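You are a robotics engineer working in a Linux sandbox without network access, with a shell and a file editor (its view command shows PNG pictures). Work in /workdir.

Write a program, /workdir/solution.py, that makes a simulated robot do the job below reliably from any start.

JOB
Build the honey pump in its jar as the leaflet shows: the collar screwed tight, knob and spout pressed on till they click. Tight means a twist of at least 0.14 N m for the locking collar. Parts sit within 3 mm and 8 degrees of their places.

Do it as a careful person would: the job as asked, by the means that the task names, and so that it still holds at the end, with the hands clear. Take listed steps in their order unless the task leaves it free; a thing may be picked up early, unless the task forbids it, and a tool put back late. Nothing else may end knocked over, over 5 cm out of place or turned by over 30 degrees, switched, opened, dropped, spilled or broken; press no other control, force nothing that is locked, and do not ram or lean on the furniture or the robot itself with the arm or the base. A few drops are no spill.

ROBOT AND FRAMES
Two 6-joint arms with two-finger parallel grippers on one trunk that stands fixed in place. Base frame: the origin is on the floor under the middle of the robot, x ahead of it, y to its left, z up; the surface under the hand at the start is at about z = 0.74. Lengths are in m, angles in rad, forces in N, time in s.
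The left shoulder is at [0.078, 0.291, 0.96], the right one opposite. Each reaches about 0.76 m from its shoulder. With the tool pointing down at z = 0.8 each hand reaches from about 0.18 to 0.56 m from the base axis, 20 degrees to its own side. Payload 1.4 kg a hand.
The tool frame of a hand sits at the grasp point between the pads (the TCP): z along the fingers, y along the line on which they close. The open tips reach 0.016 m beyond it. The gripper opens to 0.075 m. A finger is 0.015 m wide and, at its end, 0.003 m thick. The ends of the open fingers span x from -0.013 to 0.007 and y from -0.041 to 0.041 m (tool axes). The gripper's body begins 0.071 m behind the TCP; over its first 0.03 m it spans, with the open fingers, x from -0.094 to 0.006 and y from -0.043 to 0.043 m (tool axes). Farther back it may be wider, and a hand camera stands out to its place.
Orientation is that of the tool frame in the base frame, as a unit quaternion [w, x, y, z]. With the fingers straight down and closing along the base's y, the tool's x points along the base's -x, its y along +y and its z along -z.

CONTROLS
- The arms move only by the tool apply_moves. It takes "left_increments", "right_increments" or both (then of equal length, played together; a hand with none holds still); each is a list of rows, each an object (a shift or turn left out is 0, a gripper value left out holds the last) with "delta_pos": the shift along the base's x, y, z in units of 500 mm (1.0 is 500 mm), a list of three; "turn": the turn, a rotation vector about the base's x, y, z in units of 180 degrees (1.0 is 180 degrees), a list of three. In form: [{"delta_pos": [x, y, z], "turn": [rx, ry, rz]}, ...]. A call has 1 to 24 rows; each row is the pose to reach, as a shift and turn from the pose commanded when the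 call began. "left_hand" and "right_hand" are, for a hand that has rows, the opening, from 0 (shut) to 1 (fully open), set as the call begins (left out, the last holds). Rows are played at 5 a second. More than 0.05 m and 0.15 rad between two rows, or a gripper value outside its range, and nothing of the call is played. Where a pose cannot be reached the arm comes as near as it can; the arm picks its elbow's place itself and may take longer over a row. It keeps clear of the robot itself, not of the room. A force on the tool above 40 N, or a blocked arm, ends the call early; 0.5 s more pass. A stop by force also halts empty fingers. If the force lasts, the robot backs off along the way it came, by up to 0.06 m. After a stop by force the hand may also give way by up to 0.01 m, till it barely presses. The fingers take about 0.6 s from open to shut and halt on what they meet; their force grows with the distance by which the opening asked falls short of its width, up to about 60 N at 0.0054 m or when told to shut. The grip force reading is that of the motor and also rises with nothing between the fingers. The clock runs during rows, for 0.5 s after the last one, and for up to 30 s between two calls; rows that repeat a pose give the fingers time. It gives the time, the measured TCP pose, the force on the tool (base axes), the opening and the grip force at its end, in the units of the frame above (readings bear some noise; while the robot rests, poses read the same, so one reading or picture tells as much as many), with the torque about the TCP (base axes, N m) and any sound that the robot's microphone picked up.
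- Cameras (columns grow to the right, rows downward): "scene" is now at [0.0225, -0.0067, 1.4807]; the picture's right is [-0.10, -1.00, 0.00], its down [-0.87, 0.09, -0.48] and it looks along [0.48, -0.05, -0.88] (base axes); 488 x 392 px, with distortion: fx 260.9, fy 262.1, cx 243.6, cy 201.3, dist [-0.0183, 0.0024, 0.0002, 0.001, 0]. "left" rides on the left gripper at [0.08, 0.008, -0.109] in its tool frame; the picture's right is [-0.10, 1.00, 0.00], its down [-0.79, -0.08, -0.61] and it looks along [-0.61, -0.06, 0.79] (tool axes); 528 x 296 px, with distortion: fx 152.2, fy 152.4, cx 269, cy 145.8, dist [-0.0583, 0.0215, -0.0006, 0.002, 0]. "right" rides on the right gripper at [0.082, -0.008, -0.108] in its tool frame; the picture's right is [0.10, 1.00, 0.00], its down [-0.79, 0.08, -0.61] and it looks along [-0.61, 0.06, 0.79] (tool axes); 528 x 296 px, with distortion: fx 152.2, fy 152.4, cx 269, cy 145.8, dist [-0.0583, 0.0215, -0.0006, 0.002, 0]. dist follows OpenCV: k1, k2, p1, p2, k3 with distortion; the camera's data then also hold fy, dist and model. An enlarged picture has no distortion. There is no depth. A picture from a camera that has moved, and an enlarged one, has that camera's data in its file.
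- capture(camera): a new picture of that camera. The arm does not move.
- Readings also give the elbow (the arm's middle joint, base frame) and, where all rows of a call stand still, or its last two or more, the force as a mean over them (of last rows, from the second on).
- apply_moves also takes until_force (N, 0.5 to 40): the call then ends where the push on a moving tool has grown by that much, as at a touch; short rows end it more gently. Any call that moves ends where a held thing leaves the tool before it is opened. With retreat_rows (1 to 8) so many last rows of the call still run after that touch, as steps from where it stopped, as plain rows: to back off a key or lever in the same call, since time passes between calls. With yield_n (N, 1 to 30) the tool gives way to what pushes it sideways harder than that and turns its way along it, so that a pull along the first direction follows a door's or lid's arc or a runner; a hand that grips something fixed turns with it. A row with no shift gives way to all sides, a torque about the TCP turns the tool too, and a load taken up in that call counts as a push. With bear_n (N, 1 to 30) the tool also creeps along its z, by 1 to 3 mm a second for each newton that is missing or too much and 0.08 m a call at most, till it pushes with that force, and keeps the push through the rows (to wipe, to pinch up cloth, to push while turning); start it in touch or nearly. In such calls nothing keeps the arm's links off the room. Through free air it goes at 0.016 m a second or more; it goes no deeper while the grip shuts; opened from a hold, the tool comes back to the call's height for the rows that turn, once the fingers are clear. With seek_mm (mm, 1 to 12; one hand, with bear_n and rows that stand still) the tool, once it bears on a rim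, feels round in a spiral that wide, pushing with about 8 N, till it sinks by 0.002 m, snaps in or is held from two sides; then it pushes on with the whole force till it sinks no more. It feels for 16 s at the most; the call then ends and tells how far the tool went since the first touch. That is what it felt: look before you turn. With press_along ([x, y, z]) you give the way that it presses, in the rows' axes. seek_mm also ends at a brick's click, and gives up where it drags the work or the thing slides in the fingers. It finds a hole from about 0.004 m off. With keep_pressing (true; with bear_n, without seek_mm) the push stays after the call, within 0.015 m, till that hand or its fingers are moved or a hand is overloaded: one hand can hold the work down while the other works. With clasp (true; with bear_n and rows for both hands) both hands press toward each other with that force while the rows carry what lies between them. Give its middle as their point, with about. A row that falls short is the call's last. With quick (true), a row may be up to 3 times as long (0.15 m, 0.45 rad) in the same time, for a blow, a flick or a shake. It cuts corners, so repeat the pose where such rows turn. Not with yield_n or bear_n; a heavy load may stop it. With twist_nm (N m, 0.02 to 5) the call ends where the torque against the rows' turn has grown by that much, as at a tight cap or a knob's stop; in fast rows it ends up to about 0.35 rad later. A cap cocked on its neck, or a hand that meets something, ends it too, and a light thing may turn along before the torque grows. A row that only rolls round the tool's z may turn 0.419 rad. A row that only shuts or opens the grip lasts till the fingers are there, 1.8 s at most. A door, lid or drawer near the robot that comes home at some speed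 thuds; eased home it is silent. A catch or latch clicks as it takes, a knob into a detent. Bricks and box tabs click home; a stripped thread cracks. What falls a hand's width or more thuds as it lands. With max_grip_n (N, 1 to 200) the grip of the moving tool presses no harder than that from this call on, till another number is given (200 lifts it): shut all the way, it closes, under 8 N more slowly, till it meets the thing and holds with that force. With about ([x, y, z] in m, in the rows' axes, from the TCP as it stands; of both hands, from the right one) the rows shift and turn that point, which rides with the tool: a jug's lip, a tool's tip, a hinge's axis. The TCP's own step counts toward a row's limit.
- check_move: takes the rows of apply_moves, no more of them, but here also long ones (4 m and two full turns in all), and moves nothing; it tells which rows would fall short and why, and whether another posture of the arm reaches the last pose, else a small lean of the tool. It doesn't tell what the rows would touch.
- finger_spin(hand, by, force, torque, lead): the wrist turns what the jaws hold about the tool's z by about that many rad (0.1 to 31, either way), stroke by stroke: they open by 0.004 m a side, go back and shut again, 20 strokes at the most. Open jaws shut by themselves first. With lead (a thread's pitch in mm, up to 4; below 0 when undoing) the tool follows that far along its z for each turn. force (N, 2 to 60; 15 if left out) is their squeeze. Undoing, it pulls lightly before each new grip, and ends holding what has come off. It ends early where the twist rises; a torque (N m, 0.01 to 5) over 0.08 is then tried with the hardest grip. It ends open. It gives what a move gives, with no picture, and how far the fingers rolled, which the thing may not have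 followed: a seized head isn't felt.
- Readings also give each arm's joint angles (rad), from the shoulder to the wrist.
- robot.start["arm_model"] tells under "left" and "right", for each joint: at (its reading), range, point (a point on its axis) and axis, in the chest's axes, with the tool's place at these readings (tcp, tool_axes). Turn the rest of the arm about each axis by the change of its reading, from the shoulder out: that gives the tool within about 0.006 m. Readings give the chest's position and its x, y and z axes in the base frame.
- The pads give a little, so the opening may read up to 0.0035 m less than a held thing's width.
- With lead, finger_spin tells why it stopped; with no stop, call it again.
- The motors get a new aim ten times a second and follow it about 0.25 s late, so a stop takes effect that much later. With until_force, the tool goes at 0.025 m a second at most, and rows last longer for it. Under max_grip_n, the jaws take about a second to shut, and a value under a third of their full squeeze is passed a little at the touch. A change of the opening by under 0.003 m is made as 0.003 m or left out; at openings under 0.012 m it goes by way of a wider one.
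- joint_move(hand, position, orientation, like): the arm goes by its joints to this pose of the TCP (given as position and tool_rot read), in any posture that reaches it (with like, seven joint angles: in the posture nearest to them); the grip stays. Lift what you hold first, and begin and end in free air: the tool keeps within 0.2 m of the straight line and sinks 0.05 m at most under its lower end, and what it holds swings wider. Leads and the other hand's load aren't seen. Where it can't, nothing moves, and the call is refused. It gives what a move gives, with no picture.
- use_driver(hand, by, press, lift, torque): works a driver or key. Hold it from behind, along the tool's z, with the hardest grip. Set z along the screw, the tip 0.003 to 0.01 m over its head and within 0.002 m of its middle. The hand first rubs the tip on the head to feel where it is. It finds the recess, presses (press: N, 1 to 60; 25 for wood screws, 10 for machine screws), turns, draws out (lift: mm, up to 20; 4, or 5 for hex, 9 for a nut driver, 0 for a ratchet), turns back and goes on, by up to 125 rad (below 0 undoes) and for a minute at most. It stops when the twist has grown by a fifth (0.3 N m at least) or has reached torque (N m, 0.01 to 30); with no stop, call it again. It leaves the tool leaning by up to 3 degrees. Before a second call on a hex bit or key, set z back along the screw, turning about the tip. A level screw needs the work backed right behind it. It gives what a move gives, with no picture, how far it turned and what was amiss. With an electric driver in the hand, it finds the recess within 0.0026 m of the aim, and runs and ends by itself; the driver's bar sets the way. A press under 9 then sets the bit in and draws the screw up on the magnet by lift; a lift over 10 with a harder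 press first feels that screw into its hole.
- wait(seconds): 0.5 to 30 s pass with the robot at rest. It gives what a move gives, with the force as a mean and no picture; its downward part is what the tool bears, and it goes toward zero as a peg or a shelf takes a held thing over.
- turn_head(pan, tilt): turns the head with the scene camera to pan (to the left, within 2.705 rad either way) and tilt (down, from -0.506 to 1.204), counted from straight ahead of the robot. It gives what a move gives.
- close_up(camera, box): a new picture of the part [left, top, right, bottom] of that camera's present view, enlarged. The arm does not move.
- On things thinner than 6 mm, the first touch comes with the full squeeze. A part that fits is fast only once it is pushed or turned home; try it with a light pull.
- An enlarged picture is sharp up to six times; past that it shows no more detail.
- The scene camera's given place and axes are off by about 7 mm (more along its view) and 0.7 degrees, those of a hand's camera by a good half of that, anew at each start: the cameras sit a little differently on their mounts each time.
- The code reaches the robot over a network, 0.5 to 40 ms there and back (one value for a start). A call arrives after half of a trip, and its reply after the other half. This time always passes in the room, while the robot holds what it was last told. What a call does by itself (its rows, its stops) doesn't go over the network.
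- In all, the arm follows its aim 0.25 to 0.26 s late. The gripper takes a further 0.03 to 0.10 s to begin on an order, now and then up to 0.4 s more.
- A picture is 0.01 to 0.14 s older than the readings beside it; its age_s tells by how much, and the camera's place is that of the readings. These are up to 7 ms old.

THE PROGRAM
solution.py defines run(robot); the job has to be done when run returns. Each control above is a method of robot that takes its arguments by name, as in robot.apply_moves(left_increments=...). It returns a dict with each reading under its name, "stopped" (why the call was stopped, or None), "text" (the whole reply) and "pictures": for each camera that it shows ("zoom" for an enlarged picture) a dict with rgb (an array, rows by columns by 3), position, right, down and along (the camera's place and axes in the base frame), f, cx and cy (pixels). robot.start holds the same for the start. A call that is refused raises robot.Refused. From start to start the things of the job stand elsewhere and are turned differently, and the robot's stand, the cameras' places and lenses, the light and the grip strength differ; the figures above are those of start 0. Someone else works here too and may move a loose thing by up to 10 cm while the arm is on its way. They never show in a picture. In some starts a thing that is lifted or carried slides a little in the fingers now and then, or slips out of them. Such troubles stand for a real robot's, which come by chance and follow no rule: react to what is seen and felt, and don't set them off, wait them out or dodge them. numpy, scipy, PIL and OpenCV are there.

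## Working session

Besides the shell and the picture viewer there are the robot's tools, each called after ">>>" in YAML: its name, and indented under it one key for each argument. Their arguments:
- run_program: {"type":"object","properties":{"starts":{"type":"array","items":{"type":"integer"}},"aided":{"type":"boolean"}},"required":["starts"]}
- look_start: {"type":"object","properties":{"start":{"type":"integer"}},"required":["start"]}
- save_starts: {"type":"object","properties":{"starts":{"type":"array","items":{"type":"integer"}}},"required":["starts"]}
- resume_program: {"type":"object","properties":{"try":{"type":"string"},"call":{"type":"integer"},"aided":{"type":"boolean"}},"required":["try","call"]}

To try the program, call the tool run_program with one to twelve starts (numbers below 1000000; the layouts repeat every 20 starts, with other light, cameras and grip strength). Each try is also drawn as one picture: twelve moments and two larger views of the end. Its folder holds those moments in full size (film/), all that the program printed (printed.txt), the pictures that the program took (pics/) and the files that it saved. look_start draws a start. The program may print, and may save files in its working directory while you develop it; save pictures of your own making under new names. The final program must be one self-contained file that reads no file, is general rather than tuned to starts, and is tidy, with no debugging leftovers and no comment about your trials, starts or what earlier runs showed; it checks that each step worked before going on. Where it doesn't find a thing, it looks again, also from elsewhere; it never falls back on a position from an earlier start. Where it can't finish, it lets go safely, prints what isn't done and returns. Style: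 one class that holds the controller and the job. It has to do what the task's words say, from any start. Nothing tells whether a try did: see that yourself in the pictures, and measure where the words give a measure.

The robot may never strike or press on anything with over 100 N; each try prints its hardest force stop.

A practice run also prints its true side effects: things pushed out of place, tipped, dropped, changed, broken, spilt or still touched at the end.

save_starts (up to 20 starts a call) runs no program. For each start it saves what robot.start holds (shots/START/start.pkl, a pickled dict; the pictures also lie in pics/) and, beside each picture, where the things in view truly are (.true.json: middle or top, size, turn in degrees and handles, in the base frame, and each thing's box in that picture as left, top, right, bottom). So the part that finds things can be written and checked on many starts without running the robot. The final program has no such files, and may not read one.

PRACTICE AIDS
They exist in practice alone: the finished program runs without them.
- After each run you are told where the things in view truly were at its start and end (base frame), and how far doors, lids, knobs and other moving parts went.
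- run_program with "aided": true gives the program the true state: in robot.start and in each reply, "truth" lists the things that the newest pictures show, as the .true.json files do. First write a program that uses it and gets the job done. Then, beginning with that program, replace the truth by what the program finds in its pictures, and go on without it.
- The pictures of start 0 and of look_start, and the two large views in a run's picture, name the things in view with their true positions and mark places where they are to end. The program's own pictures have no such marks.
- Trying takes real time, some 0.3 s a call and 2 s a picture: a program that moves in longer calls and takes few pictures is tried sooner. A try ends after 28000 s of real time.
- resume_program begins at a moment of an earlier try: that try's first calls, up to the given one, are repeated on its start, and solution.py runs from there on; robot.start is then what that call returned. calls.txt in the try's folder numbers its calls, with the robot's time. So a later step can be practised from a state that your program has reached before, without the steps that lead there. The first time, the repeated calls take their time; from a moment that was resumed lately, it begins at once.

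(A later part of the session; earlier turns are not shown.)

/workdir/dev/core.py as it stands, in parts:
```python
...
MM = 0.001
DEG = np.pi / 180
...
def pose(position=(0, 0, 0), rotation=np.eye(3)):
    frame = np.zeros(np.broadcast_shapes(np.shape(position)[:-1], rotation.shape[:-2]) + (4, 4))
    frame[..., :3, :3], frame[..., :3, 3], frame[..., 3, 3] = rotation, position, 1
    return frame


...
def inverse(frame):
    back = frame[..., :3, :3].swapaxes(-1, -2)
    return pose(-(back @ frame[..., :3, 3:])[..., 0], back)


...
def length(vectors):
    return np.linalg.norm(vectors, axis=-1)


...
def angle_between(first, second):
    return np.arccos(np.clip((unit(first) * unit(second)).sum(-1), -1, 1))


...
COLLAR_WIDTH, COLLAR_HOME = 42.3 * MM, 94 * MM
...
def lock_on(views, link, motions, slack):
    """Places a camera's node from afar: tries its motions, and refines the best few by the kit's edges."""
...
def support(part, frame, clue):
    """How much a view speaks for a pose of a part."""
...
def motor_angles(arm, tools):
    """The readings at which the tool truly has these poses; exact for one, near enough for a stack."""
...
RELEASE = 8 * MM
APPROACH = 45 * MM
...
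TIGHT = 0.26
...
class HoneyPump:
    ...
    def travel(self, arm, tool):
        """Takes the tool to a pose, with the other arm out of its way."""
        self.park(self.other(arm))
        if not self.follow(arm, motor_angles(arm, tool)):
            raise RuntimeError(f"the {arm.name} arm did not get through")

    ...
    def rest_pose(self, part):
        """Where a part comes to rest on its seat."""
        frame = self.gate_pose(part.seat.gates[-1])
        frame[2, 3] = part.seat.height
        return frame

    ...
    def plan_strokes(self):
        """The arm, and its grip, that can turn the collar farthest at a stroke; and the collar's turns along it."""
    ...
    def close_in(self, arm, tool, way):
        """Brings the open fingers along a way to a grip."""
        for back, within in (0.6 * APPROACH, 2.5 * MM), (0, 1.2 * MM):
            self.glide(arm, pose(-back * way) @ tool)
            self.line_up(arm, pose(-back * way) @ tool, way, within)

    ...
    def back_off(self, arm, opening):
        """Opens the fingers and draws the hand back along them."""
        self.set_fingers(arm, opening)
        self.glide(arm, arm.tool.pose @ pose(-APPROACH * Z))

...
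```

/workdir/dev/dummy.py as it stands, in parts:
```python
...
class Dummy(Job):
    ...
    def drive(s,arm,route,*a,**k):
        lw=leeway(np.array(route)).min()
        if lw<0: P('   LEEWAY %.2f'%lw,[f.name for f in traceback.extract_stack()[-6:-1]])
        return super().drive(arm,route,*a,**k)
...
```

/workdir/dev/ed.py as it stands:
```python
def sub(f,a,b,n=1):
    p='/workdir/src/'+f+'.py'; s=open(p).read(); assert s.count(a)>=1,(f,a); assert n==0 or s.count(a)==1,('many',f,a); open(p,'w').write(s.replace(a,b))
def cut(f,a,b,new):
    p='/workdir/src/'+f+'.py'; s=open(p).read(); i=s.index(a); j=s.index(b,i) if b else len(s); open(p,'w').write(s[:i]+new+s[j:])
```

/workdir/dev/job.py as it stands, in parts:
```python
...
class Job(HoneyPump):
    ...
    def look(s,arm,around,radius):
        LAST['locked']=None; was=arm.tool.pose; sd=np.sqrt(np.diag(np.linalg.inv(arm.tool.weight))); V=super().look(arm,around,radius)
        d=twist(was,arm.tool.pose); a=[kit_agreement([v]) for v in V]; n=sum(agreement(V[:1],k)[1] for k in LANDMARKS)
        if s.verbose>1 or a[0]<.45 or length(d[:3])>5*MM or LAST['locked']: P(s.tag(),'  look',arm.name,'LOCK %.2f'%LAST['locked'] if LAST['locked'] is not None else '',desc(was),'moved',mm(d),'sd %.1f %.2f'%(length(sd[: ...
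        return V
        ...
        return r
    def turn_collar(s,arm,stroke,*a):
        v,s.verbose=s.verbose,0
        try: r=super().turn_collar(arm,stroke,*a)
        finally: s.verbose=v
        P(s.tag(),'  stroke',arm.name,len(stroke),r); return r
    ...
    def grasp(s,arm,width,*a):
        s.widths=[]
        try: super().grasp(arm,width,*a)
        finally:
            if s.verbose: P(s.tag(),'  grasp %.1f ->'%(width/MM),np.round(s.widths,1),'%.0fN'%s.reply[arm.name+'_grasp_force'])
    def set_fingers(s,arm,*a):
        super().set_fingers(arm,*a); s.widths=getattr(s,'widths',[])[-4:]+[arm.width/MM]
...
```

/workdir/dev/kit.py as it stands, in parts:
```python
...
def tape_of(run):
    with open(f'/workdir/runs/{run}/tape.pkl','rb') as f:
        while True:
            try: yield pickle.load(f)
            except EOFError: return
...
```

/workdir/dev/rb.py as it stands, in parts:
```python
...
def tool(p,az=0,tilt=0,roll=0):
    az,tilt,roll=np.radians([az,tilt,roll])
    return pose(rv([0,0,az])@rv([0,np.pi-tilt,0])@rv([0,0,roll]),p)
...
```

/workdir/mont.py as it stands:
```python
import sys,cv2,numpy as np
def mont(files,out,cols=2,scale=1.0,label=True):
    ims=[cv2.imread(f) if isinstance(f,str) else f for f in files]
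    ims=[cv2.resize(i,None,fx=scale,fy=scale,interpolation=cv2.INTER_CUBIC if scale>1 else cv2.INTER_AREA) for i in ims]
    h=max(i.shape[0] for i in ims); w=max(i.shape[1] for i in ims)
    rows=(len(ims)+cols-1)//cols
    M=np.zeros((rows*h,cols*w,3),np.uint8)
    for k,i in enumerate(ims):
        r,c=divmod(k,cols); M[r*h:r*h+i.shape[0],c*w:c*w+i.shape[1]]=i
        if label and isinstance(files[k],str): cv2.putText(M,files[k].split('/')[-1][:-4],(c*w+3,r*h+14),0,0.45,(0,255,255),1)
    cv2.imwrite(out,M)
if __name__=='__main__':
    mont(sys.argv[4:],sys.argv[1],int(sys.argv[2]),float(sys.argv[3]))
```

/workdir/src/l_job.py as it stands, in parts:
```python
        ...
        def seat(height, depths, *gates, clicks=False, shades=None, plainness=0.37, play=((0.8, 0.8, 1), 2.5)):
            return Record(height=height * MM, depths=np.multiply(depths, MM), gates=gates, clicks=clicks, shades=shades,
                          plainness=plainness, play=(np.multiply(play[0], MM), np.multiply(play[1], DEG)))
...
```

```bash
cd /workdir && for s in 111 115 118 119 103 104 113; do echo "== $s"; grep -E "TROUBLE|first touch|stopped|GONE|KIT MOVED|helpers 0|route|plan_drag|set_down|thud" runs/059_start$s/log.txt | sed 's/  */ /g' | cut -c1-170 | grep -v "stopped in row . (\(left\|right\) hand): the twist\|first ball" | head -30; done
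```

```text
== 111
[133] !! ['heard: thud'] 
[179] !! ['heard: thud'] 
[235] in, offset [ -0.1 0.1 -30.1] helpers 0
[370] !! ['heard: thud', 'stopped in row 9 (right hand): the held thing left the tool; the commanded pose is now the measured one'] 
[371] TROUBLE install_lid RuntimeError('the lid slipped out of the fingers') send < drive < follow < travel < put < install
[456] !! ['the right tool went since the first touch: [-0.0032, -0.0025, -0.0002]'] 
[643] !! ['stopped in row 24 (right hand): the torque grew by the amount asked; the commanded pose is now the measured one'] 
[837] !! ['the right tool went since the first touch: [-0.0043, 0.0004, -0.0138]', 'stopped in row 2 (right hand): it sank and bears again, or is held from two sides; the
== 115
[82] !! ['the left tool went since the first touch: [0.0005, -0.0012, -0.0075]', 'stopped in row 2 (left hand): it sank and bears again, or is held from two sides; the co
[130] !! ['heard: thud'] 
[338] set_down True [ 47.9 -174.6 1.4] [ 0.3 -0.1 80.2] (np.float64(inf),)
[634] !! ['stopped in row 22 (left hand): the torque grew by the amount asked; the commanded pose is now the measured one'] 
[647] !! ['stopped in row 3 (left hand): the torque grew by the amount asked; the commanded pose is now the measured one'] 
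[660] !! ['stopped in row 17 (left hand): the torque grew by the amount asked; the commanded pose is now the measured one'] 
[673] !! ['stopped in row 3 (left hand): the torque grew by the amount asked; the commanded pose is now the measured one'] 
[681] !! ['stopped in row 5 (left hand): the torque grew by the amount asked; the commanded pose is now the measured one'] 
[722] set_down True [-155.7 -134.6 10.9] [-0. -0. -1.] (np.float64(inf),)
[866] confirm spout right -0.09 agree 0.11 GONE
[943] !! ['the right tool went since the first touch: [-0.0007, -0.0001, 0.0]'] 
[950] !! ['stopped in row 2 (right hand): the arm was blocked (hand on something outside); the commanded pose is now the measured one'] 
[979] !! ['heard: snap', 'stopped in row 3 (right hand): the arm was blocked; the commanded pose is now the measured one'] 
== 118
[185] !! ['heard: thud'] 
[205] confirm spring left -0.00 agree 0.28 GONE
[205] TROUBLE install_spring RuntimeError('the spring was not where it had been') pick < bring < install
[622] !! ['stopped in row 3 (right hand): the torque grew by the amount asked; the commanded pose is now the measured one'] 
[679] in, offset [ -0.5 -0.3 -26.9] helpers 0
[733] !! ['stopped in row 3 (right hand): the arm was blocked; the commanded pose is now the measured one'] 
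[794] set_down True [-163.7 -25.1 16.6] [ -23.7 131.9 -101.5] (np.float64(inf),)
== 119
[132] !! ['heard: thud'] 
[340] set_down True [ 80.4 -139.7 0.8] [ 0.1 -0.1 -79.7] (np.float64(inf),)
[626] KIT MOVED [ 0.2 0.1 -0.6 -0. 0.1 0. ]
[645] in, offset [ -0.2 0.6 -24.8] helpers 0
[756] set_down True [-159. 13.2 17.5] [ 0.2 -142.9 108.8] (np.float64(inf),)
[807] !! ['the right tool went since the first touch: [-0.0019, -0.001, -0.0003]'] 
== 103
[137] !! ['heard: thud'] 
[183] !! ['heard: thud'] 
[396] !! ['the right tool went since the first touch: [-0.0037, 0.0016, -0.0215]', 'stopped in row 2 (right hand): it sank and bears again, or is held from two sides; the
[418] route left 0.022 True 2.5s [ 0.81 0.07 1.51 1.41 -0. -0. ] [-1.08 0.99 1.24 0.44 -0.47 -1.71] [30. 7.]
[439] route left 0.022 False 1.7s [-1.12 1.06 1.13 0.5 -0.46 -1.75] [-1.2 0.72 1.36 0.79 0.99 1.85] [19. 11.]
[439] route left 0.008 True 1.8s [-1.12 1.06 1.13 0.5 -0.46 -1.75] [-1.2 0.72 1.36 0.79 0.99 1.85] [19. 11.]
[474] in, offset [ 0.1 -0.4 -13.6] helpers 0
[485] route left 0.022 False 1.7s [-1.27 0.78 1.38 0.82 0.99 1.72] [ 0.81 0.06 1.55 1.38 -0. 0.01] [20. 30.]
[485] route left 0.008 True 0.1s [-1.27 0.78 1.38 0.82 0.99 1.72] [ 0.81 0.06 1.55 1.38 -0. 0.01] [20. 30.]
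[530] !! ['stopped in row 14 (right hand): the torque grew by the amount asked; the commanded pose is now the measured one'] 
[570] !! ['stopped in row 19 (right hand): the torque grew by the amount asked; the commanded pose is now the measured one'] 
[577] !! ['stopped in row 3 (right hand): the torque grew by the amount asked; the commanded pose is now the measured one'] 
[738] set_down True [ 37.7 -199.7 16.2] [-93.9 -54. 42. ] (np.float64(inf),)
[787] !! ['the right tool went since the first touch: [-0.0012, -0.0015, -0.0113]', 'stopped in row 2 (right hand): it sank and bears again, or is held from two sides; th
== 104
[65] set_down True [ 22.2 191.1 19.7] [-103.3 -37.5 -104.1] (np.float64(inf),)
[94] set_down True [ 14.7 160.5 -1.4] [ -0.2 -0.8 140.2] (np.float64(inf),)
[115] !! ['stopped in row 1 (right hand): the held thing left the tool; the commanded pose is now the measured one'] 
[321] plan_drag None 3s
[391] !! ['heard: thud'] 
[689] !! ['stopped in row 7 (right hand): the held thing left the tool; the commanded pose is now the measured one'] 
[690] TROUBLE install_collar RuntimeError('the collar slipped out of the fingers') send < drive < follow < travel < put < install
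[792] !! ['the right tool went since the first touch: [-0.0023, -0.0008, -0.0156]', 'stopped in row 2 (right hand): it sank and bears again, or is held from two sides; th
== 113
[66] set_down True [ 53.6 215. 2. ] [ 0.9 -0.2 -179.6] (np.float64(inf),)
[95] set_down True [-126.2 160.4 0.6] [ -0.3 -0.2 100.2] (np.float64(inf),)
[191] !! ['heard: thud'] 
[236] !! ['heard: thud'] 
[282] in, offset [ -0.7 0.4 -27.6] helpers 0
[439] !! ['the right tool went since the first touch: [-0.0085, 0.0001, -0.0254]', 'stopped in row 2 (right hand): it sank and bears again, or is held from two sides; the
[599] !! ['stopped in row 3 (right hand): the torque grew by the amount asked; the commanded pose is now the measured one'] 
[791] set_down True [-154.2 23.3 13.8] [ -22.5 -131.8 100.9] (np.float64(inf),)
[842] !! ['the right tool went since the first touch: [-0.0006, -0.0003, -0.0113]', 'stopped in row 2 (right hand): it sank and bears again, or is held from two sides; th
```

```bash
cd /workdir && ./lg 059_start115 560 700 150 | grep -E "stroke|stopped|watch|DONE" | cut -c1-120; echo; ./lg 059_start115 900 990 200
```

```text
[569] stroke left 25 0.04
[576] stroke left 25 0.08
[583] stroke left 25 -0.01
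[590] stroke left 25 0.03
[597] stroke left 25 0.02
[604] stroke left 25 0.04
[611] stroke left 25 0.01
[618] stroke left 25 0.03
[625] stroke left 25 0.22
[631] stroke left 9 0.16
[634] !! ['stopped in row 22 (left hand): the torque grew by the amount asked; the commanded pose is now the measured on
[637] stroke left 25 inf
[643] stroke left 9 0.14
[647] !! ['stopped in row 3 (left hand): the torque grew by the amount asked; the commanded pose is now the measured one
[651] stroke left 25 inf
[657] stroke left 9 0.1
[660] !! ['stopped in row 17 (left hand): the torque grew by the amount asked; the commanded pose is now the measured on
[663] stroke left 25 inf
[669] stroke left 9 0.13
[673] !! ['stopped in row 3 (left hand): the torque grew by the amount asked; the commanded pose is now the measured one
[677] stroke left 25 inf
[681] !! ['stopped in row 5 (left hand): the torque grew by the amount asked; the commanded pose is now the measured one
[684] stroke left 9 inf
[691] watch collar 0.73 [-0.2 20.8 95.7] [-0.01 -0. 1.] [0.73 0.74]
[691] DONE tighten_collar t=938

[901] line_up 1 [-1. 1. -0.2] -> [-1. 0.3 -0.2]
[903] grasp 25.0 -> [24.4 23.6] 51N
[908] measure spout slip [0.7 0.1 1.5 -0.2 -0. 1.4] at [-158.5 -229.3 59.3] [-11.7 -54.1] agree [0.7 0.68]
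[912] put spout right tilt 75 head 90 17.0 cost 5.5
[918] look right LOCK 0.41 tilt 74 head 90 moved [0.1 0.3 0.5 0.1 -0.1 -0.] sd 1.1 0.24 kit 0.34 0.29 n 84 [0.25 0.93 1.17 0.28 1.21 -0.74]
[921] measure spout slip [0.5 -0.2 -0.7 -0.5 0.9 -0.6] at [1.2 -25.8 146.6] [-0.1 1.4] agree [0.76 0.57 0.55] host [0.2 0.6 4.3] [0.1 -0. -0.6]
[927] line_up 5 [0.9 0.8 -1.1] -> [0.7 0.2 1.2]
[933] measure spout slip [0.3 0.1 -0.7 0.9 -1.2 0.1] at [0.8 -25.5 130.6] [-0.3 -1.] agree [0.65 0.61 0.54] host [0.3 0.5 4.3] [0.1 -0.1 -0.5]
[935] line_up 2 [1. 0.4 1.7] -> [-0.1 -0.7 -0.8]
[941] measure spout slip [0.1 0. 0.1 -0.2 0. -0.] at [0. -26.3 128.1] [0.1 0.] agree [0.71 0.55 0.56] host [0.3 0.7 4.3] [0.1 -0.1 -0.5]
[943] !! ['the right tool went since the first touch: [-0.0007, -0.0001, 0.0]'] 
[945] in, offset [1.7 0.2 -13.7] helpers 1
[946] glide 8 [0.7 0.1 3.] F [0.4, -1.4, 8.6] [0.12, -0.02, 0.0]
[947] glide 11 [1.4 0.6 3.5] F [-1.6, -0.5, 11.0] [0.1, -0.05, -0.03]
[948] glide 14 [1.1 0.6 3.7] F [-1.6, -0.7, 14.6] [0.12, -0.02, 0.0]
[949] glide 17 [0.7 1.2 3.5] F [-2.1, -2.5, 17.9] [0.07, 0.04, 0.01]
[950] !! ['stopped in row 2 (right hand): the arm was blocked (hand on something outside); the commanded pose is now the measured one'] 
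[951] glide 0.0 [-0.1 1.4 2.7] F [0.2, -0.2, -0.7] [-0.02, 0.04, -0.01]
[960] watch spout 0.66 [0.6 -25.1 110.2] [0.9 -3.3 -4.6] [0.62 0.66 0.69]
[960] plan spout right [4.85 1.13] w 10.6 tilt 48 head -4 at [0.6 -25.1 110.2] [0.9 -3.3 -4.6] 0s
[967] watch spout 0.73 [1.1 -25.3 109.5] [-2.3 -3.1 -4.4] [0.73 0.]
[969] line_up 1 [0.2 1.9 2.9] -> [-0.8 0. 0.5]
[973] line_up 3 [0.8 -1.8 0.5] -> [-1.1 -0.7 0.]
[975] grasp 10.6 -> [11.2 11.] 55N
[976] glide 8 [0.5 -0.1 2.8] F [-3.1, -0.4, 9.3] [0.02, -0.06, -0.02]
[977] glide 11 [1.3 -0.1 3.2] F [-2.7, 0.4, 13.1] [0.02, -0.07, -0.02]
[978] glide 14 [0.3 -0.8 2.6] F [-3.9, -0.6, 17.4] [-0.04, -0.06, 0.02]
[979] !! ['heard: snap', 'stopped in row 3 (right hand): the arm was blocked; the commanded pose is now the measured one'] 
[980] glide 0.0 [1.8 -0.3 1.4] F [-1.2, -1.6, -1.3] [0.15, -0.13, -0.01]
[987] watch spout 0.76 [0.5 -25.2 108.5] [-1.6 -0.5 -1.1] [0.76 0.]
[987] DONE install_spout t=1339
```

```bash
cd /workdir && ./lg 059_start118 195 260 200 | head -14; echo; ./lg 059_start113 405 450 200; echo; ./lg 059_start103 365 405 200; echo; ./lg 059_start111 355 480 200
```

```text
[200] confirm spring left 0.16 agree 0.41 1.2/0 [0.2 -0.4 0. -0. -0. 25.8]
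[200] plan spring left [1.67 0.62] w 22.0 tilt 53 head -52 at [-70.7 103.8 0.] [0. 0. 1.] 1s
[205] confirm spring left -0.00 agree 0.28 GONE
[205] TROUBLE install_spring RuntimeError('the spring was not where it had been') pick < bring < install
[234] survey 9 spri 0.51 1.0/0 | plun 0.59 1.5/0 | lid 0.99 0.2/0 | coll 1.04 0.2/0 | ring 0.83 0.9/0 | knob 1.19 0.4/4 | spou 0.71 2.5/0
[238] confirm spring left 0.18 agree 0.52 0.7/0 [-0.4 -0.1 55. 133.4 120.9 0.]
[238] plan spring right [1.75 0.76] w 22.0 tilt 52 head 18 at [-70.2 103.4 55.] [-0. 0. -1.] 1s
[244] confirm spring right 0.35 agree 0.68 0.6/0 [0.1 -0.2 -0. 0. -0. -2.4]
[247] line_up 1 [1.8 1. 1.7] -> [-0.3 -1. 0.3]
[249] grasp 22.0 -> [21.3 21.] 15N
[254] measure spring slip [-0.8 0.2 0.5 1.1 -0.7 0.6] at [-71.6 102. 97.7] [0.4 -0.1] agree [0.72 0.]
[258] put spring right tilt 52 head 46 30.0 cost 0.8

[405] measure lid slip [0.1 0.1 -0.8 0.7 -0.1 0.2] at [1.1 6.1 184.9] [0.8 0.1] agree [0.69 0.72 0.79] host [-0.2 0.9 4.3] [0.1 -0. 0.8]
[408] line_up 2 [1. 1. 6.3] -> [0.1 -0.7 -1.6]
[412] look right LOCK 0.55 tilt 30 head 1 moved [15.4 -4.2 3.2 1. 3. -0.1] sd 1.1 0.23 kit 0.55 0.56 n 124 [0.28 0.6 1.27 0.73 -0.14 0.21]
[415] measure lid slip [0.1 0.3 0.6 0.2 0.1 -0.] at [-12.5 2.7 149.3] [2.8 1.3] agree [0.71 0.07 0.13] host [0.1 0.4 4.3] [0.1 -0. 0.9]
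[423] line_up 7 [5.1 3.2 -0.6] -> [0.1 -0.3 -0.1]
[426] look right LOCK 0.82 tilt 30 head 2 moved [-7.4 0.4 -2.2 -0.6 -0.8 -0.1] sd 1.3 0.31 kit 0.82 0.84 n 103 [0.26 0.61 1.39 0.58 -0.11 0.19]
[429] measure lid slip [0.5 -0.2 0. -0. -3.7 0.] at [6.9 0.3 123.7] [-4.4 -0.8] agree [0.63 0.7 0.63] host [0.2 0.5 4.3] [0.1 0. 1.8]
[431] line_up 2 [6.8 -0.1 2.4] -> [0.1 0.3 -0.5]
[437] measure lid slip [0.2 0. -0.2 0.1 -0.1 0.1] at [-0.4 0.8 120.1] [0.1 0.] agree [0.68 0.74 0.68] host [-0.1 0.4 4.3] [0.1 -0. 0.9]
[439] !! ['the right tool went since the first touch: [-0.0085, 0.0001, -0.0254]', 'stopped in row 2 (right hand): it sank and bears again, or is held from two sides; the commanded pose is now the mea
[441] in, offset [2. 1.3 -12.6] helpers 1
[449] watch lid 0.76 [0.7 0.7 91.3] [0. 0. 1.3] [0.74 0.77 0.77]
[449] DONE install_lid t=589

[367] put lid right tilt 15 head 0 26.0 cost 2.2
[376] measure lid slip [-0.2 -0.4 0.4 -0.3 -0.2 0.1] at [0.5 7.1 195.5] [-0.6 -0.7] agree [0.75 0.63 0.82] host [-0.8 -0.9 4.3] [-0.1 -0.1 -0.3]
[384] measure lid slip [-0.1 0.2 -0.5 0.3 0.1 0.1] at [-1.1 6.2 160.4] [0.1 0.3] agree [0.69 0.76 0.79] host [-0.5 -1.1 4.3] [-0.1 -0.1 0.3]
[388] line_up 3 [-0.7 1.8 -0.7] -> [0.1 0.2 0.]
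[394] measure lid slip [-0. -0.5 0.1 -0.3 0.1 0.] at [0.1 -1.6 121.2] [-0.1 -0.1] agree [0.72 0.71 0.79] host [-0.3 -1.4 4.3] [-0.1 -0.1 0.1]
[396] !! ['the right tool went since the first touch: [-0.0037, 0.0016, -0.0215]', 'stopped in row 2 (right hand): it sank and bears again, or is held from two sides; the commanded pose is now the mea
[398] in, offset [-0.2 1.3 -24.7] helpers 1

[358] line_up 6 [0.4 1.3 0.5] -> [-0.4 -0. 0.]
[360] grasp 48.8 -> [49.9 49.4] 54N
[365] measure lid slip [-0.9 0.2 -0.6 0.2 -0.2 -0.1] at [35.7 -176.6 44.6] [-0.2 0.3] agree [0.77 0.77]
[369] put lid right tilt 22 head 2 20.0 cost 2.1
[370] !! ['heard: thud', 'stopped in row 9 (right hand): the held thing left the tool; the commanded pose is now the measured one'] 
[371] TROUBLE install_lid RuntimeError('the lid slipped out of the fingers') send < drive < follow < travel < put < install
[400] survey 8 lid 0.66 139.7/0 | coll 0.41 2.0/1 | ring 1.61 0.5/0 | knob 1.39 1.0/-5 | spou 0.27 2.7/0
[404] confirm lid right 0.25 agree 0.69 139.7/0 [0. 0.4 -0. 0. -0. -0.2]
[404] plan lid right [5.31 1.35] w 48.8 tilt 45 head -0 at [167.5 -217. -14.] [0. -0. -0.3] 0s
[409] look right LOCK 0.38 tilt 45 head -0 moved [0.3 -0.1 0.1 -0. 0.1 0.3] sd 1.2 0.24 kit 0.38 0.36 n 39 [-0.11 0.85 1.5 0.01 0.09 -0.13]
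[409] confirm lid right 0.05 agree 0.57 139.7/0 [0.1 0. -0. -0. 0. -0.]
[413] line_up 2 [1.5 -0.2 1.7] -> [-1.1 -0.1 -0.2]
[415] grasp 48.8 -> [49.9 49.1] 53N
[419] look right LOCK 0.00 tilt 45 head -0 moved [-0.6 0. -0.1 -0. 0. -0.] sd 1.1 0.21 kit 0.00 0.00 n 0 [-0.1 0.95 1.27 0.15 0.08 -0.13]
[420] measure lid slip [-1. 0.1 -1.4 -0.2 -0.6 -0.] at [167.2 -216.3 29.6] [-0.8 0.] agree [0.79 0.8]
[424] put lid right tilt 44 head 1 20.0 cost 3.0
[432] measure lid slip [-0. 0.3 -0.1 0.4 0.1 0.1] at [-1.7 7.2 194.1] [0.3 0.3] agree [0.76 0.6 0.88] host [0.3 -0.1 4.3] [0. -0. 2.3]
[440] measure lid slip [0. -0.2 -0.1 -0. -0. -0.] at [-1.4 6.3 159.] [0.1 0.3] agree [0.72 0.73 0.86] host [-0.6 -0. 4.3] [0. -0.1 0.9]
[447] measure lid slip [0.1 -0.2 0.2 -0.1 0.1 -0.] at [-1.2 -0.5 120.1] [0.2 0.3] agree [0.72 0.69 0.82] host [-0.7 0. 4.3] [-0. -0.1 0.3]
[449] line_up 2 [-0.4 -0.6 -1.2] -> [0.5 -0.3 -1.2]
[451] look right LOCK 0.44 tilt 44 head 0 moved [-0.2 -0.2 0.1 -0. -0. 0.] sd 0.5 0.14 kit 0.44 0.45 n 76 [0.43 0.35 1.88 0.2 -0.28 0.27]
[454] measure lid slip [-0. 0. -0.1 -0. -0.1 0.] at [-0.1 -0.4 120.1] [-0. 0.2] agree [0.71 0.67 0.84] host [-0.5 0.1 4.3] [-0. -0. -0.1]
[456] !! ['the right tool went since the first touch: [-0.0032, -0.0025, -0.0002]'] 
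[461] look right LOCK 0.46 tilt 45 head 0 moved [0.1 -0.1 -0. 0. 0. -0.] sd 0.9 0.20 kit 0.43 0.47 n 78 [0.43 0.33 1.86 0.22 -0.28 0.27]
[464] measure lid slip [-0.8 0.1 -0.4 -0.1 3.3 0.] at [-0.4 1.5 131.9] [2.5 -0.2] agree [0.74 0.7 0.79] host [-0.6 0.5 4.3] [-0. -0. 0.1]
[466] line_up 1 [1.1 -1.6 1.1] -> [-0.5 -0.2 -0.6]
[472] measure lid slip [0.1 -0.1 -0.3 -0.2 0.1 -0.] at [-1.7 0.1 120.7] [0.2 0.1] agree [0.73 0.64 0.82] host [-0.7 0.4 4.3] [-0. -0. 0.2]
[473] line_up 1 [-0.9 -0.4 -0.6] -> [-0.2 -0.1 -0.3]
[478] measure lid slip [0. 0. 0.1 0.1 -0. -0.] at [-0.9 0.3 121.] [-0.1 0.] agree [0.73 0.68 0.79] host [-0.3 0.3 4.3] [-0. -0. -0.4]
[480] in, offset [0.8 0.5 -20.2] helpers 1
```

```bash
cd /workdir && for r in runs/05[49]_*; do if grep -q "stroke" $r/log.txt; then echo -n "$(basename $r) "; grep -E "stroke|torque grew|watch collar" $r/log.txt | awk '/stroke/{printf "%s%s ", ($4==9?"t":""), $5; side=$3} /torque grew/{printf "r%s:", $6} /watch collar/{z=$0} END{print side, substr(z,1,55)}' | sed 's/  */ /g'; fi; done; echo; grep -h "LOCK" runs/05[4-9]_*/log.txt | sed 's/  */ /g; s/\[ /[/g' | python3 -c "
import sys,re,numpy as np
for l in sys.stdin:
    m=re.search(r'moved \[([^\]]*)\] sd (\S+)',l); v=np.array(m.group(1).split(),float)
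    if float(m.group(2))<20 and np.linalg.norm(v[:3])>4: print(l[:150].rstrip())
"
```

```text
054_start62 0.06 0.04 0.03 0.06 0.07 0.03 0.05 0.06 0.21 t0.83 left [791] watch collar 0.76 [ 0.2 19.4 95.4] [-0.01 -0. 
054_start66 0.02 0.07 0.02 0.02 0.01 0.02 0.04 0.06 0.27 r4:tinf right [686] watch collar 0.63 [ 0.7 20.3 95.1] [-0.02 -0.01 
054_start68 r19:inf t0.01 0.08 0.01 0.07 0.01 0.0 0.05 0.02 0.24 t0.32 right [596] watch collar 0.70 [ 0. 20.5 95.5] [-0.01 -0.02 
054_start70 0.0 0.04 0.05 0.04 0.0 0.02 0.03 0.06 0.15 r21:inf r3:tinf right [704] watch collar 0.53 [ 0.4 20.8 94.6] [0.01 0.01 1. 
054_start76 r23:inf t0.08 0.05 0.04 0.04 0.04 0.03 0.04 0.04 r20:inf r3:tinf right [617] watch collar 0.69 [ 0.6 21.1 94.5] [ 0.02 -0.03 
059_start103 0.04 0.02 -0.01 0.03 r14:inf t0.06 0.06 0.05 0.03 0.05 r19:inf r3:tinf right [587] watch collar 0.68 [-0.7 19.2 96.7] [ 0. -0.01 
059_start104 0.05 0.03 0.0 0.05 0.02 0.01 0.08 0.04 0.36 t0.57 right [893] watch collar 0.64 [ 1.2 20.8 94.9] [-0.02 0.01 
059_start111 0.05 0.03 0.03 0.04 0.04 0.06 0.07 0.05 r24:inf t0.58 right [660] watch collar 0.76 [-1.4 20. 96.7] [-0.01 -0.01 
059_start113 -0.01 0.06 0.04 0.06 0.05 0.02 0.09 0.06 0.24 r3:tinf right [609] watch collar 0.60 [ 0.3 20.7 95.8] [-0.01 0. 
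059_start115 0.04 0.08 -0.01 0.03 0.02 0.04 0.01 0.03 0.22 t0.16 r22:inf t0.14 r3:inf t0.1 r17:inf t0.13 r3:inf r5:tinf left [691] watch collar 0.73 [-0.2 20.8 95.7] [-0.01 -0. 
059_start118 -0.01 0.03 0.08 0.02 0.04 0.03 0.02 0.05 0.23 r3:tinf right [632] watch collar 0.73 [-0.5 19.4 96.2] [-0. -0.01 
059_start119 0.09 0.05 0.02 0.03 0.03 0.06 0.08 -0.01 0.25 t0.42 left [598] watch collar 0.74 [-1.2 19.9 96. ] [-0. -0. 1.] 

[156] look left LOCK 0.44 tilt 81 head -89 moved [13.2 14.1 -9.1 -1. 1.1 -1.1] sd 2.1 0.32 kit 0.46 0.38 n 142 [-0.35 1.21 0.56 0.17 -1.2 0.31]
[412] look right LOCK 0.55 tilt 30 head 1 moved [15.4 -4.2 3.2 1. 3. -0.1] sd 1.1 0.23 kit 0.55 0.56 n 124 [0.28 0.6 1.27 0.73 -0.14 0.21]
[426] look right LOCK 0.82 tilt 30 head 2 moved [-7.4 0.4 -2.2 -0.6 -0.8 -0.1] sd 1.3 0.31 kit 0.82 0.84 n 103 [0.26 0.61 1.39 0.58 -0.11 0.19]
```

```bash
cd /workdir/dev && cat > /tmp/t5.py <<'E'
import sys; sys.path.insert(0,'/workdir/dev')
from kit import *
run,a,b,arm=sys.argv[1],int(sys.argv[2]),int(sys.argv[3]),sys.argv[4]
for n,(name,kw,r) in enumerate(tape_of(run)):
    if a<=n<=b and 'time_s' in r:
        R=Rotation.from_quat(np.roll(r[arm+'_tool_rot'],-1)).as_matrix()
        print(n,name[:5],len(kw.get(arm+'_increments',[])),{k:v for k,v in kw.items() if k in('twist_nm','max_grip_n',arm+'_hand')},'yaw %.0f tilt %.0f'%(np.arctan2(R[1,1],R[0,1])/DEG,angle_between(R[:,2],-Z)/DEG),(np.array(r[arm+'_position'])*1e3).round(1),'w %.1f'%(r[arm+'_width']*1e3),'F',r[arm+'_wrist_force'],'T',r[arm+'_ft_torque'],'STOP'*bool(r['stopped']))
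    if n>b: break
E
python3 /tmp/t5.py 059_start115 612 686 left | sed 's/  */ /g' | grep -E "twist|joint"
```

```text
614 apply 24 {'twist_nm': 0.2} yaw 19 tilt 50 [569.6 35.5 863.4] w 42.4 F [-0.2, -0.8, 3.1] T [0.01, 0.17, 0.04] 
615 apply 5 {'twist_nm': 0.2} yaw -2 tilt 50 [569.4 35.3 863. ] w 42.4 F [-2.5, 0.0, 2.4] T [0.06, 0.1, 0.03] 
621 apply 24 {'twist_nm': 0.2} yaw 19 tilt 50 [569.6 36.5 863.6] w 42.4 F [-1.9, -0.5, 3.2] T [-0.09, -0.01, 0.11] 
622 apply 5 {'twist_nm': 0.2} yaw -1 tilt 50 [570.1 36.2 864.3] w 42.4 F [0.1, -0.8, 2.1] T [0.07, -0.04, 0.22] 
628 apply 24 {'twist_nm': 0.26} yaw 92 tilt 51 [564. 35.7 865.5] w 42.2 F [0.2, -2.2, 2.7] T [0.11, 0.05, 0.63] 
629 apply 6 {'twist_nm': 0.26} yaw 80 tilt 50 [566.1 36.2 864.9] w 41.6 F [3.0, -1.9, 3.3] T [0.14, 0.0, 0.16] 
634 apply 24 {'twist_nm': 0.2} yaw 40 tilt 51 [571.1 33.9 865.2] w 41.8 F [-0.3, 1.5, 2.9] T [0.08, 0.03, 0.03] STOP
635 joint 0 {} yaw 40 tilt 51 [570.9 33.6 865.4] w 41.6 F [-1.0, 1.2, 0.5] T [0.04, -0.04, 0.04] 
640 apply 24 {'twist_nm': 0.26} yaw 91 tilt 51 [567.3 35.4 867.6] w 42.2 F [3.3, -3.5, 3.1] T [0.13, 0.08, 0.62] 
641 apply 6 {'twist_nm': 0.26} yaw 80 tilt 50 [567. 35.5 866.8] w 41.6 F [1.2, -0.1, 2.9] T [0.12, -0.02, 0.14] 
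646 apply 24 {'twist_nm': 0.2} yaw 19 tilt 50 [570.1 34.5 864.1] w 41.8 F [-2.1, -1.1, 2.1] T [0.02, 0.01, 0.12] 
647 apply 5 {'twist_nm': 0.2} yaw 12 tilt 51 [570.3 30.4 865.6] w 41.2 F [1.6, 0.5, 1.4] T [0.09, -0.04, -0.05] STOP
648 joint 0 {} yaw 12 tilt 51 [570.3 30.3 865.7] w 41.2 F [-0.3, 0.8, 0.9] T [0.04, -0.02, 0.01] 
654 apply 24 {'twist_nm': 0.26} yaw 91 tilt 51 [567.6 35.3 867.5] w 42.2 F [2.2, -2.0, 3.7] T [0.1, 0.03, 0.59] 
655 apply 6 {'twist_nm': 0.26} yaw 80 tilt 50 [567.4 35.2 867.2] w 41.6 F [2.3, -1.9, 2.6] T [0.02, 0.03, 0.1] 
660 apply 24 {'twist_nm': 0.2} yaw 60 tilt 49 [567.3 36.6 866.8] w 42.4 F [-0.5, -0.6, -0.6] T [0.01, -0.07, 0.05] STOP
661 joint 0 {} yaw 60 tilt 49 [567.1 36.3 866.9] w 42.4 F [0.2, 0.9, -1.3] T [0.01, -0.14, 0.05] 
666 apply 24 {'twist_nm': 0.26} yaw 91 tilt 50 [567.1 35. 867.4] w 42.2 F [0.9, -3.5, 3.7] T [0.13, 0.09, 0.58] 
667 apply 6 {'twist_nm': 0.26} yaw 80 tilt 50 [567.2 35.1 866.7] w 41.6 F [2.5, -2.2, 2.2] T [0.1, 0.01, 0.13] 
672 apply 24 {'twist_nm': 0.2} yaw 19 tilt 49 [569.5 36.5 863.3] w 41.8 F [-0.8, -0.9, 1.4] T [0.14, 0.03, 0.14] 
673 apply 5 {'twist_nm': 0.2} yaw 12 tilt 50 [571. 31.9 864.4] w 41.2 F [0.8, 0.6, 2.9] T [0.11, -0.09, -0.01] STOP
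674 joint 0 {} yaw 12 tilt 50 [571.2 32.3 864.6] w 41.2 F [-1.4, 0.2, -0.1] T [0.04, -0.06, 0.03] 
680 apply 24 {'twist_nm': 0.26} yaw 91 tilt 50 [563.8 35.7 866.5] w 42.2 F [1.8, -2.6, 3.5] T [0.14, 0.11, 0.59] 
681 apply 6 {'twist_nm': 0.26} yaw 87 tilt 50 [563.6 36. 867.2] w 42.0 F [0.5, 0.2, -1.7] T [0.12, -0.04, 0.01] STOP
682 joint 0 {} yaw 87 tilt 50 [563.3 35.5 867. ] w 42.0 F [-1.6, 0.0, -0.7] T [0.11, 0.02, 0.03] 
```

```bash
cd /workdir && grep -H "GONE" runs/05[1489]_*/log.txt | sed 's/runs.//; s/.log.txt//; s/  */ /g' | cut -c1-100; echo; grep -h "confirm" runs/05[489]_*/log.txt | grep -v GONE | awk '{for(i=1;i<=NF;i++) if($i=="agree") {a=$(i+1); s=$(i-1)}; if (a<0.42) print $3,$4,s,a}' | sort | tr '\n' ';'
```

```text
051_start1:[691] confirm ring right -0.02 agree 0.13 GONE
051_start12:[36] confirm body left 0.01 agree 0.25 GONE
051_start12:[172] confirm spring left 0.04 agree 0.33 GONE
051_start14:[674] confirm spout left -0.10 agree 0.08 GONE
051_start4:[109] confirm body right -0.10 agree 0.09 GONE
051_start9:[665] confirm knob right 0.00 agree 0.12 GONE
054_start65:[79] confirm body left -0.04 agree 0.19 GONE
054_start66:[436] confirm collar right -0.15 agree 0.00 GONE
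054_start70:[154] confirm second ball right -0.04 agree 0.01 GONE
054_start70:[178] confirm second ball right -0.14 agree 0.11 GONE
054_start70:[387] confirm lid right -0.11 agree 0.11 GONE
054_start77:[808] confirm lid right 0.06 agree 0.26 GONE
054_start77:[962] confirm collar right -0.21 agree 0.04 GONE
054_start77:[1040] confirm collar right -0.09 agree 0.09 GONE
054_start77:[1182] confirm collar right -0.14 agree 0.03 GONE
058_start22:[220] confirm lid right -0.18 agree 0.09 GONE
058_start26:[290] confirm collar right 0.00 agree 0.00 GONE
058_start46:[272] confirm collar right 0.01 agree 0.00 GONE
058_start97:[98] confirm body right 0.04 agree 0.18 GONE
059_start104:[165] confirm first ball right -0.02 agree 0.10 GONE
059_start104:[288] confirm first ball right 0.00 agree 0.00 GONE
059_start104:[330] confirm first ball right -0.08 agree 0.04 GONE
059_start115:[866] confirm spout right -0.09 agree 0.11 GONE
059_start118:[205] confirm spring left -0.00 agree 0.28 GONE

body left 0.02 0.36;body left 0.03 0.37;body left 0.05 0.39;body left 0.15 0.41;collar right 0.16 0.24;collar right 0.17 0.37;collar right 0.18 0.34;collar right 0.19 0.37;collar right 0.20 0.34;collar right 0.20 0.36;collar right 0.24 0.32;collar right 0.24 0.34;collar right 0.24 0.38;collar right 0.26 0.32;collar right 0.26 0.35;collar right 0.26 0.39;collar right 0.27 0.37;collar right 0.27 0.38;collar right 0.28 0.41;collar right 0.29 0.33;collar right 0.30 0.39;collar right 0.30 0.41;collar right 0.31 0.41;collar right 0.32 0.41;collar right 0.35 0.40;first ball -0.02 0.33;first ball 0.12 0.28;first ball 0.21 0.31;knob right 0.37 0.35;lid left -0.07 0.36;second ball 0.37 0.35;spring left 0.07 0.40;spring left 0.13 0.39;spring left 0.16 0.41;spring right 0.12 0.39;
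```

```bash
cd /workdir/dev && cat > /tmp/e3.py <<'E'
import sys; sys.path.insert(0,'/workdir/dev')
from ed import sub, cut
sub('i_survey','''        if outlined < 0.29 and (afresh or visible > 30) and support(part, link.pose, found[-1]) < 0.08:
''','''        if outlined < (0.29 if afresh else 0.22 * (visible > 30)) and support(part, link.pose, found[-1]) < 0.08:
''')
sub('h_look','''        weight, looser = arm.tool.weight, 16 if arm.placed else 1
        arm.tool.pose, arm.tool.weight = reckoned, weight / looser
        if lock_on([view], arm.tool, eye @ motions.reshape(-1, 4, 4) @ inverse(eye), 10 * MM) > max(0.4, score + 0.15):
''','''        weight, (looser, needed) = arm.tool.weight, (16, 0.62) if arm.placed else (1, 0.4)
        arm.tool.pose, arm.tool.weight = reckoned, weight / looser
        if lock_on([view], arm.tool, eye @ motions.reshape(-1, 4, 4) @ inverse(eye), 10 * MM) > needed:
''')
cut('l_job','    def turn_collar(','        self.back_off(arm, COLLAR_WIDTH + RELEASE)\n        collar.seat.height','''    def turn_collar(self, arm, stroke, force, legs, pace, **options):
        """One stroke in some legs, and the way back with open fingers.

        Gives the twist that was read last, infinite if the robot stopped; a leg that reads tight is the last.
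        """
        self.grasp(arm, COLLAR_WIDTH, force)
        arm.push = 4.0
        for leg in legs:
            free = self.drive(arm, leg, pace, **options)
            felt = self.reply[arm.name + "_ft_torque"][2] if free else np.inf
            if felt > TIGHT:
                break
        arm.push = 0.0
        self.set_fingers(arm, COLLAR_WIDTH + RELEASE)
        reached = length(stroke - arm.angles).argmin()
        self.drive(arm, [*stroke[reached:0:-2], stroke[0]])
        return felt

    def tighten(self, collar):
        """Screws the collar down; once it resists, its twist is measured in a slow turn with a hard grip."""
        arm, grips = self.plan_strokes()
        self.set_fingers(arm, COLLAR_WIDTH + RELEASE)
        home = pose(np.r_[self.rest_pose(collar)[:2, 3], COLLAR_HOME])
        self.travel(arm, home @ grips[0] @ pose(-APPROACH * Z))
        self.look(arm, home[:3, 3], 50 * MM)
        self.close_in(arm, home @ grips[0], grips[0, :3, 2])
        stroke = np.array([motor_angles(arm, home @ grip) for grip in grips])
        for _ in range(350 // len(stroke)):
            if (self.turn_collar(arm, stroke, 28, [stroke[::2]], 0.9, twist_nm=0.2) > 0.5 * TIGHT
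                    and TIGHT < self.turn_collar(arm, stroke, 45, stroke[1:11, None], 0.25) < np.inf):
                break
        else:
            raise RuntimeError("the collar does not come tight")
''')
sub('f_grips','TIGHT = 0.26','TIGHT = 0.32')
E
python3 /tmp/e3.py; grep -n "def cut" -A8 ed.py; sed -n '/def turn_collar/,/def stand_down/p' ../src/l_job.py | tail -12; sed -i 's/P(s.tag(),.  stroke.,arm.name,len(stroke),r)/P(s.tag(),"  stroke",arm.name,len(stroke) if len(a[1])==1 else 9,r)/; s/def turn_collar(s,arm,stroke,\*a):/def turn_collar(s,arm,stroke,*a,**k):/; s/r=super().turn_collar(arm,stroke,\*a)/r=super().turn_collar(arm,stroke,*a,**k)/' job.py; grep -n "turn_collar\|twist" dummy.py
```

```text
3:def cut(f,a,b,new):
4-    p='/workdir/src/'+f+'.py'; s=open(p).read(); i=s.index(a); j=s.index(b,i) if b else len(s); open(p,'w').write(s[:i]+new+s[j:])
        for _ in range(350 // len(stroke)):
            if (self.turn_collar(arm, stroke, 28, [stroke[::2]], 0.9, twist_nm=0.2) > 0.5 * TIGHT
                    and TIGHT < self.turn_collar(arm, stroke, 45, stroke[1:11, None], 0.25) < np.inf):
                break
        else:
            raise RuntimeError("the collar does not come tight")
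        self.back_off(arm, COLLAR_WIDTH + RELEASE)
        collar.seat.height = COLLAR_HOME
        if not self.seated(collar):
            raise RuntimeError("the collar is tight, but not down on the lid")

    def stand_down(self):
44:    def turn_collar(s,arm,stroke,*a):
45:        HoneyPump.turn_collar(s,arm,stroke,*a); s.strokes+=len(stroke)*5
```

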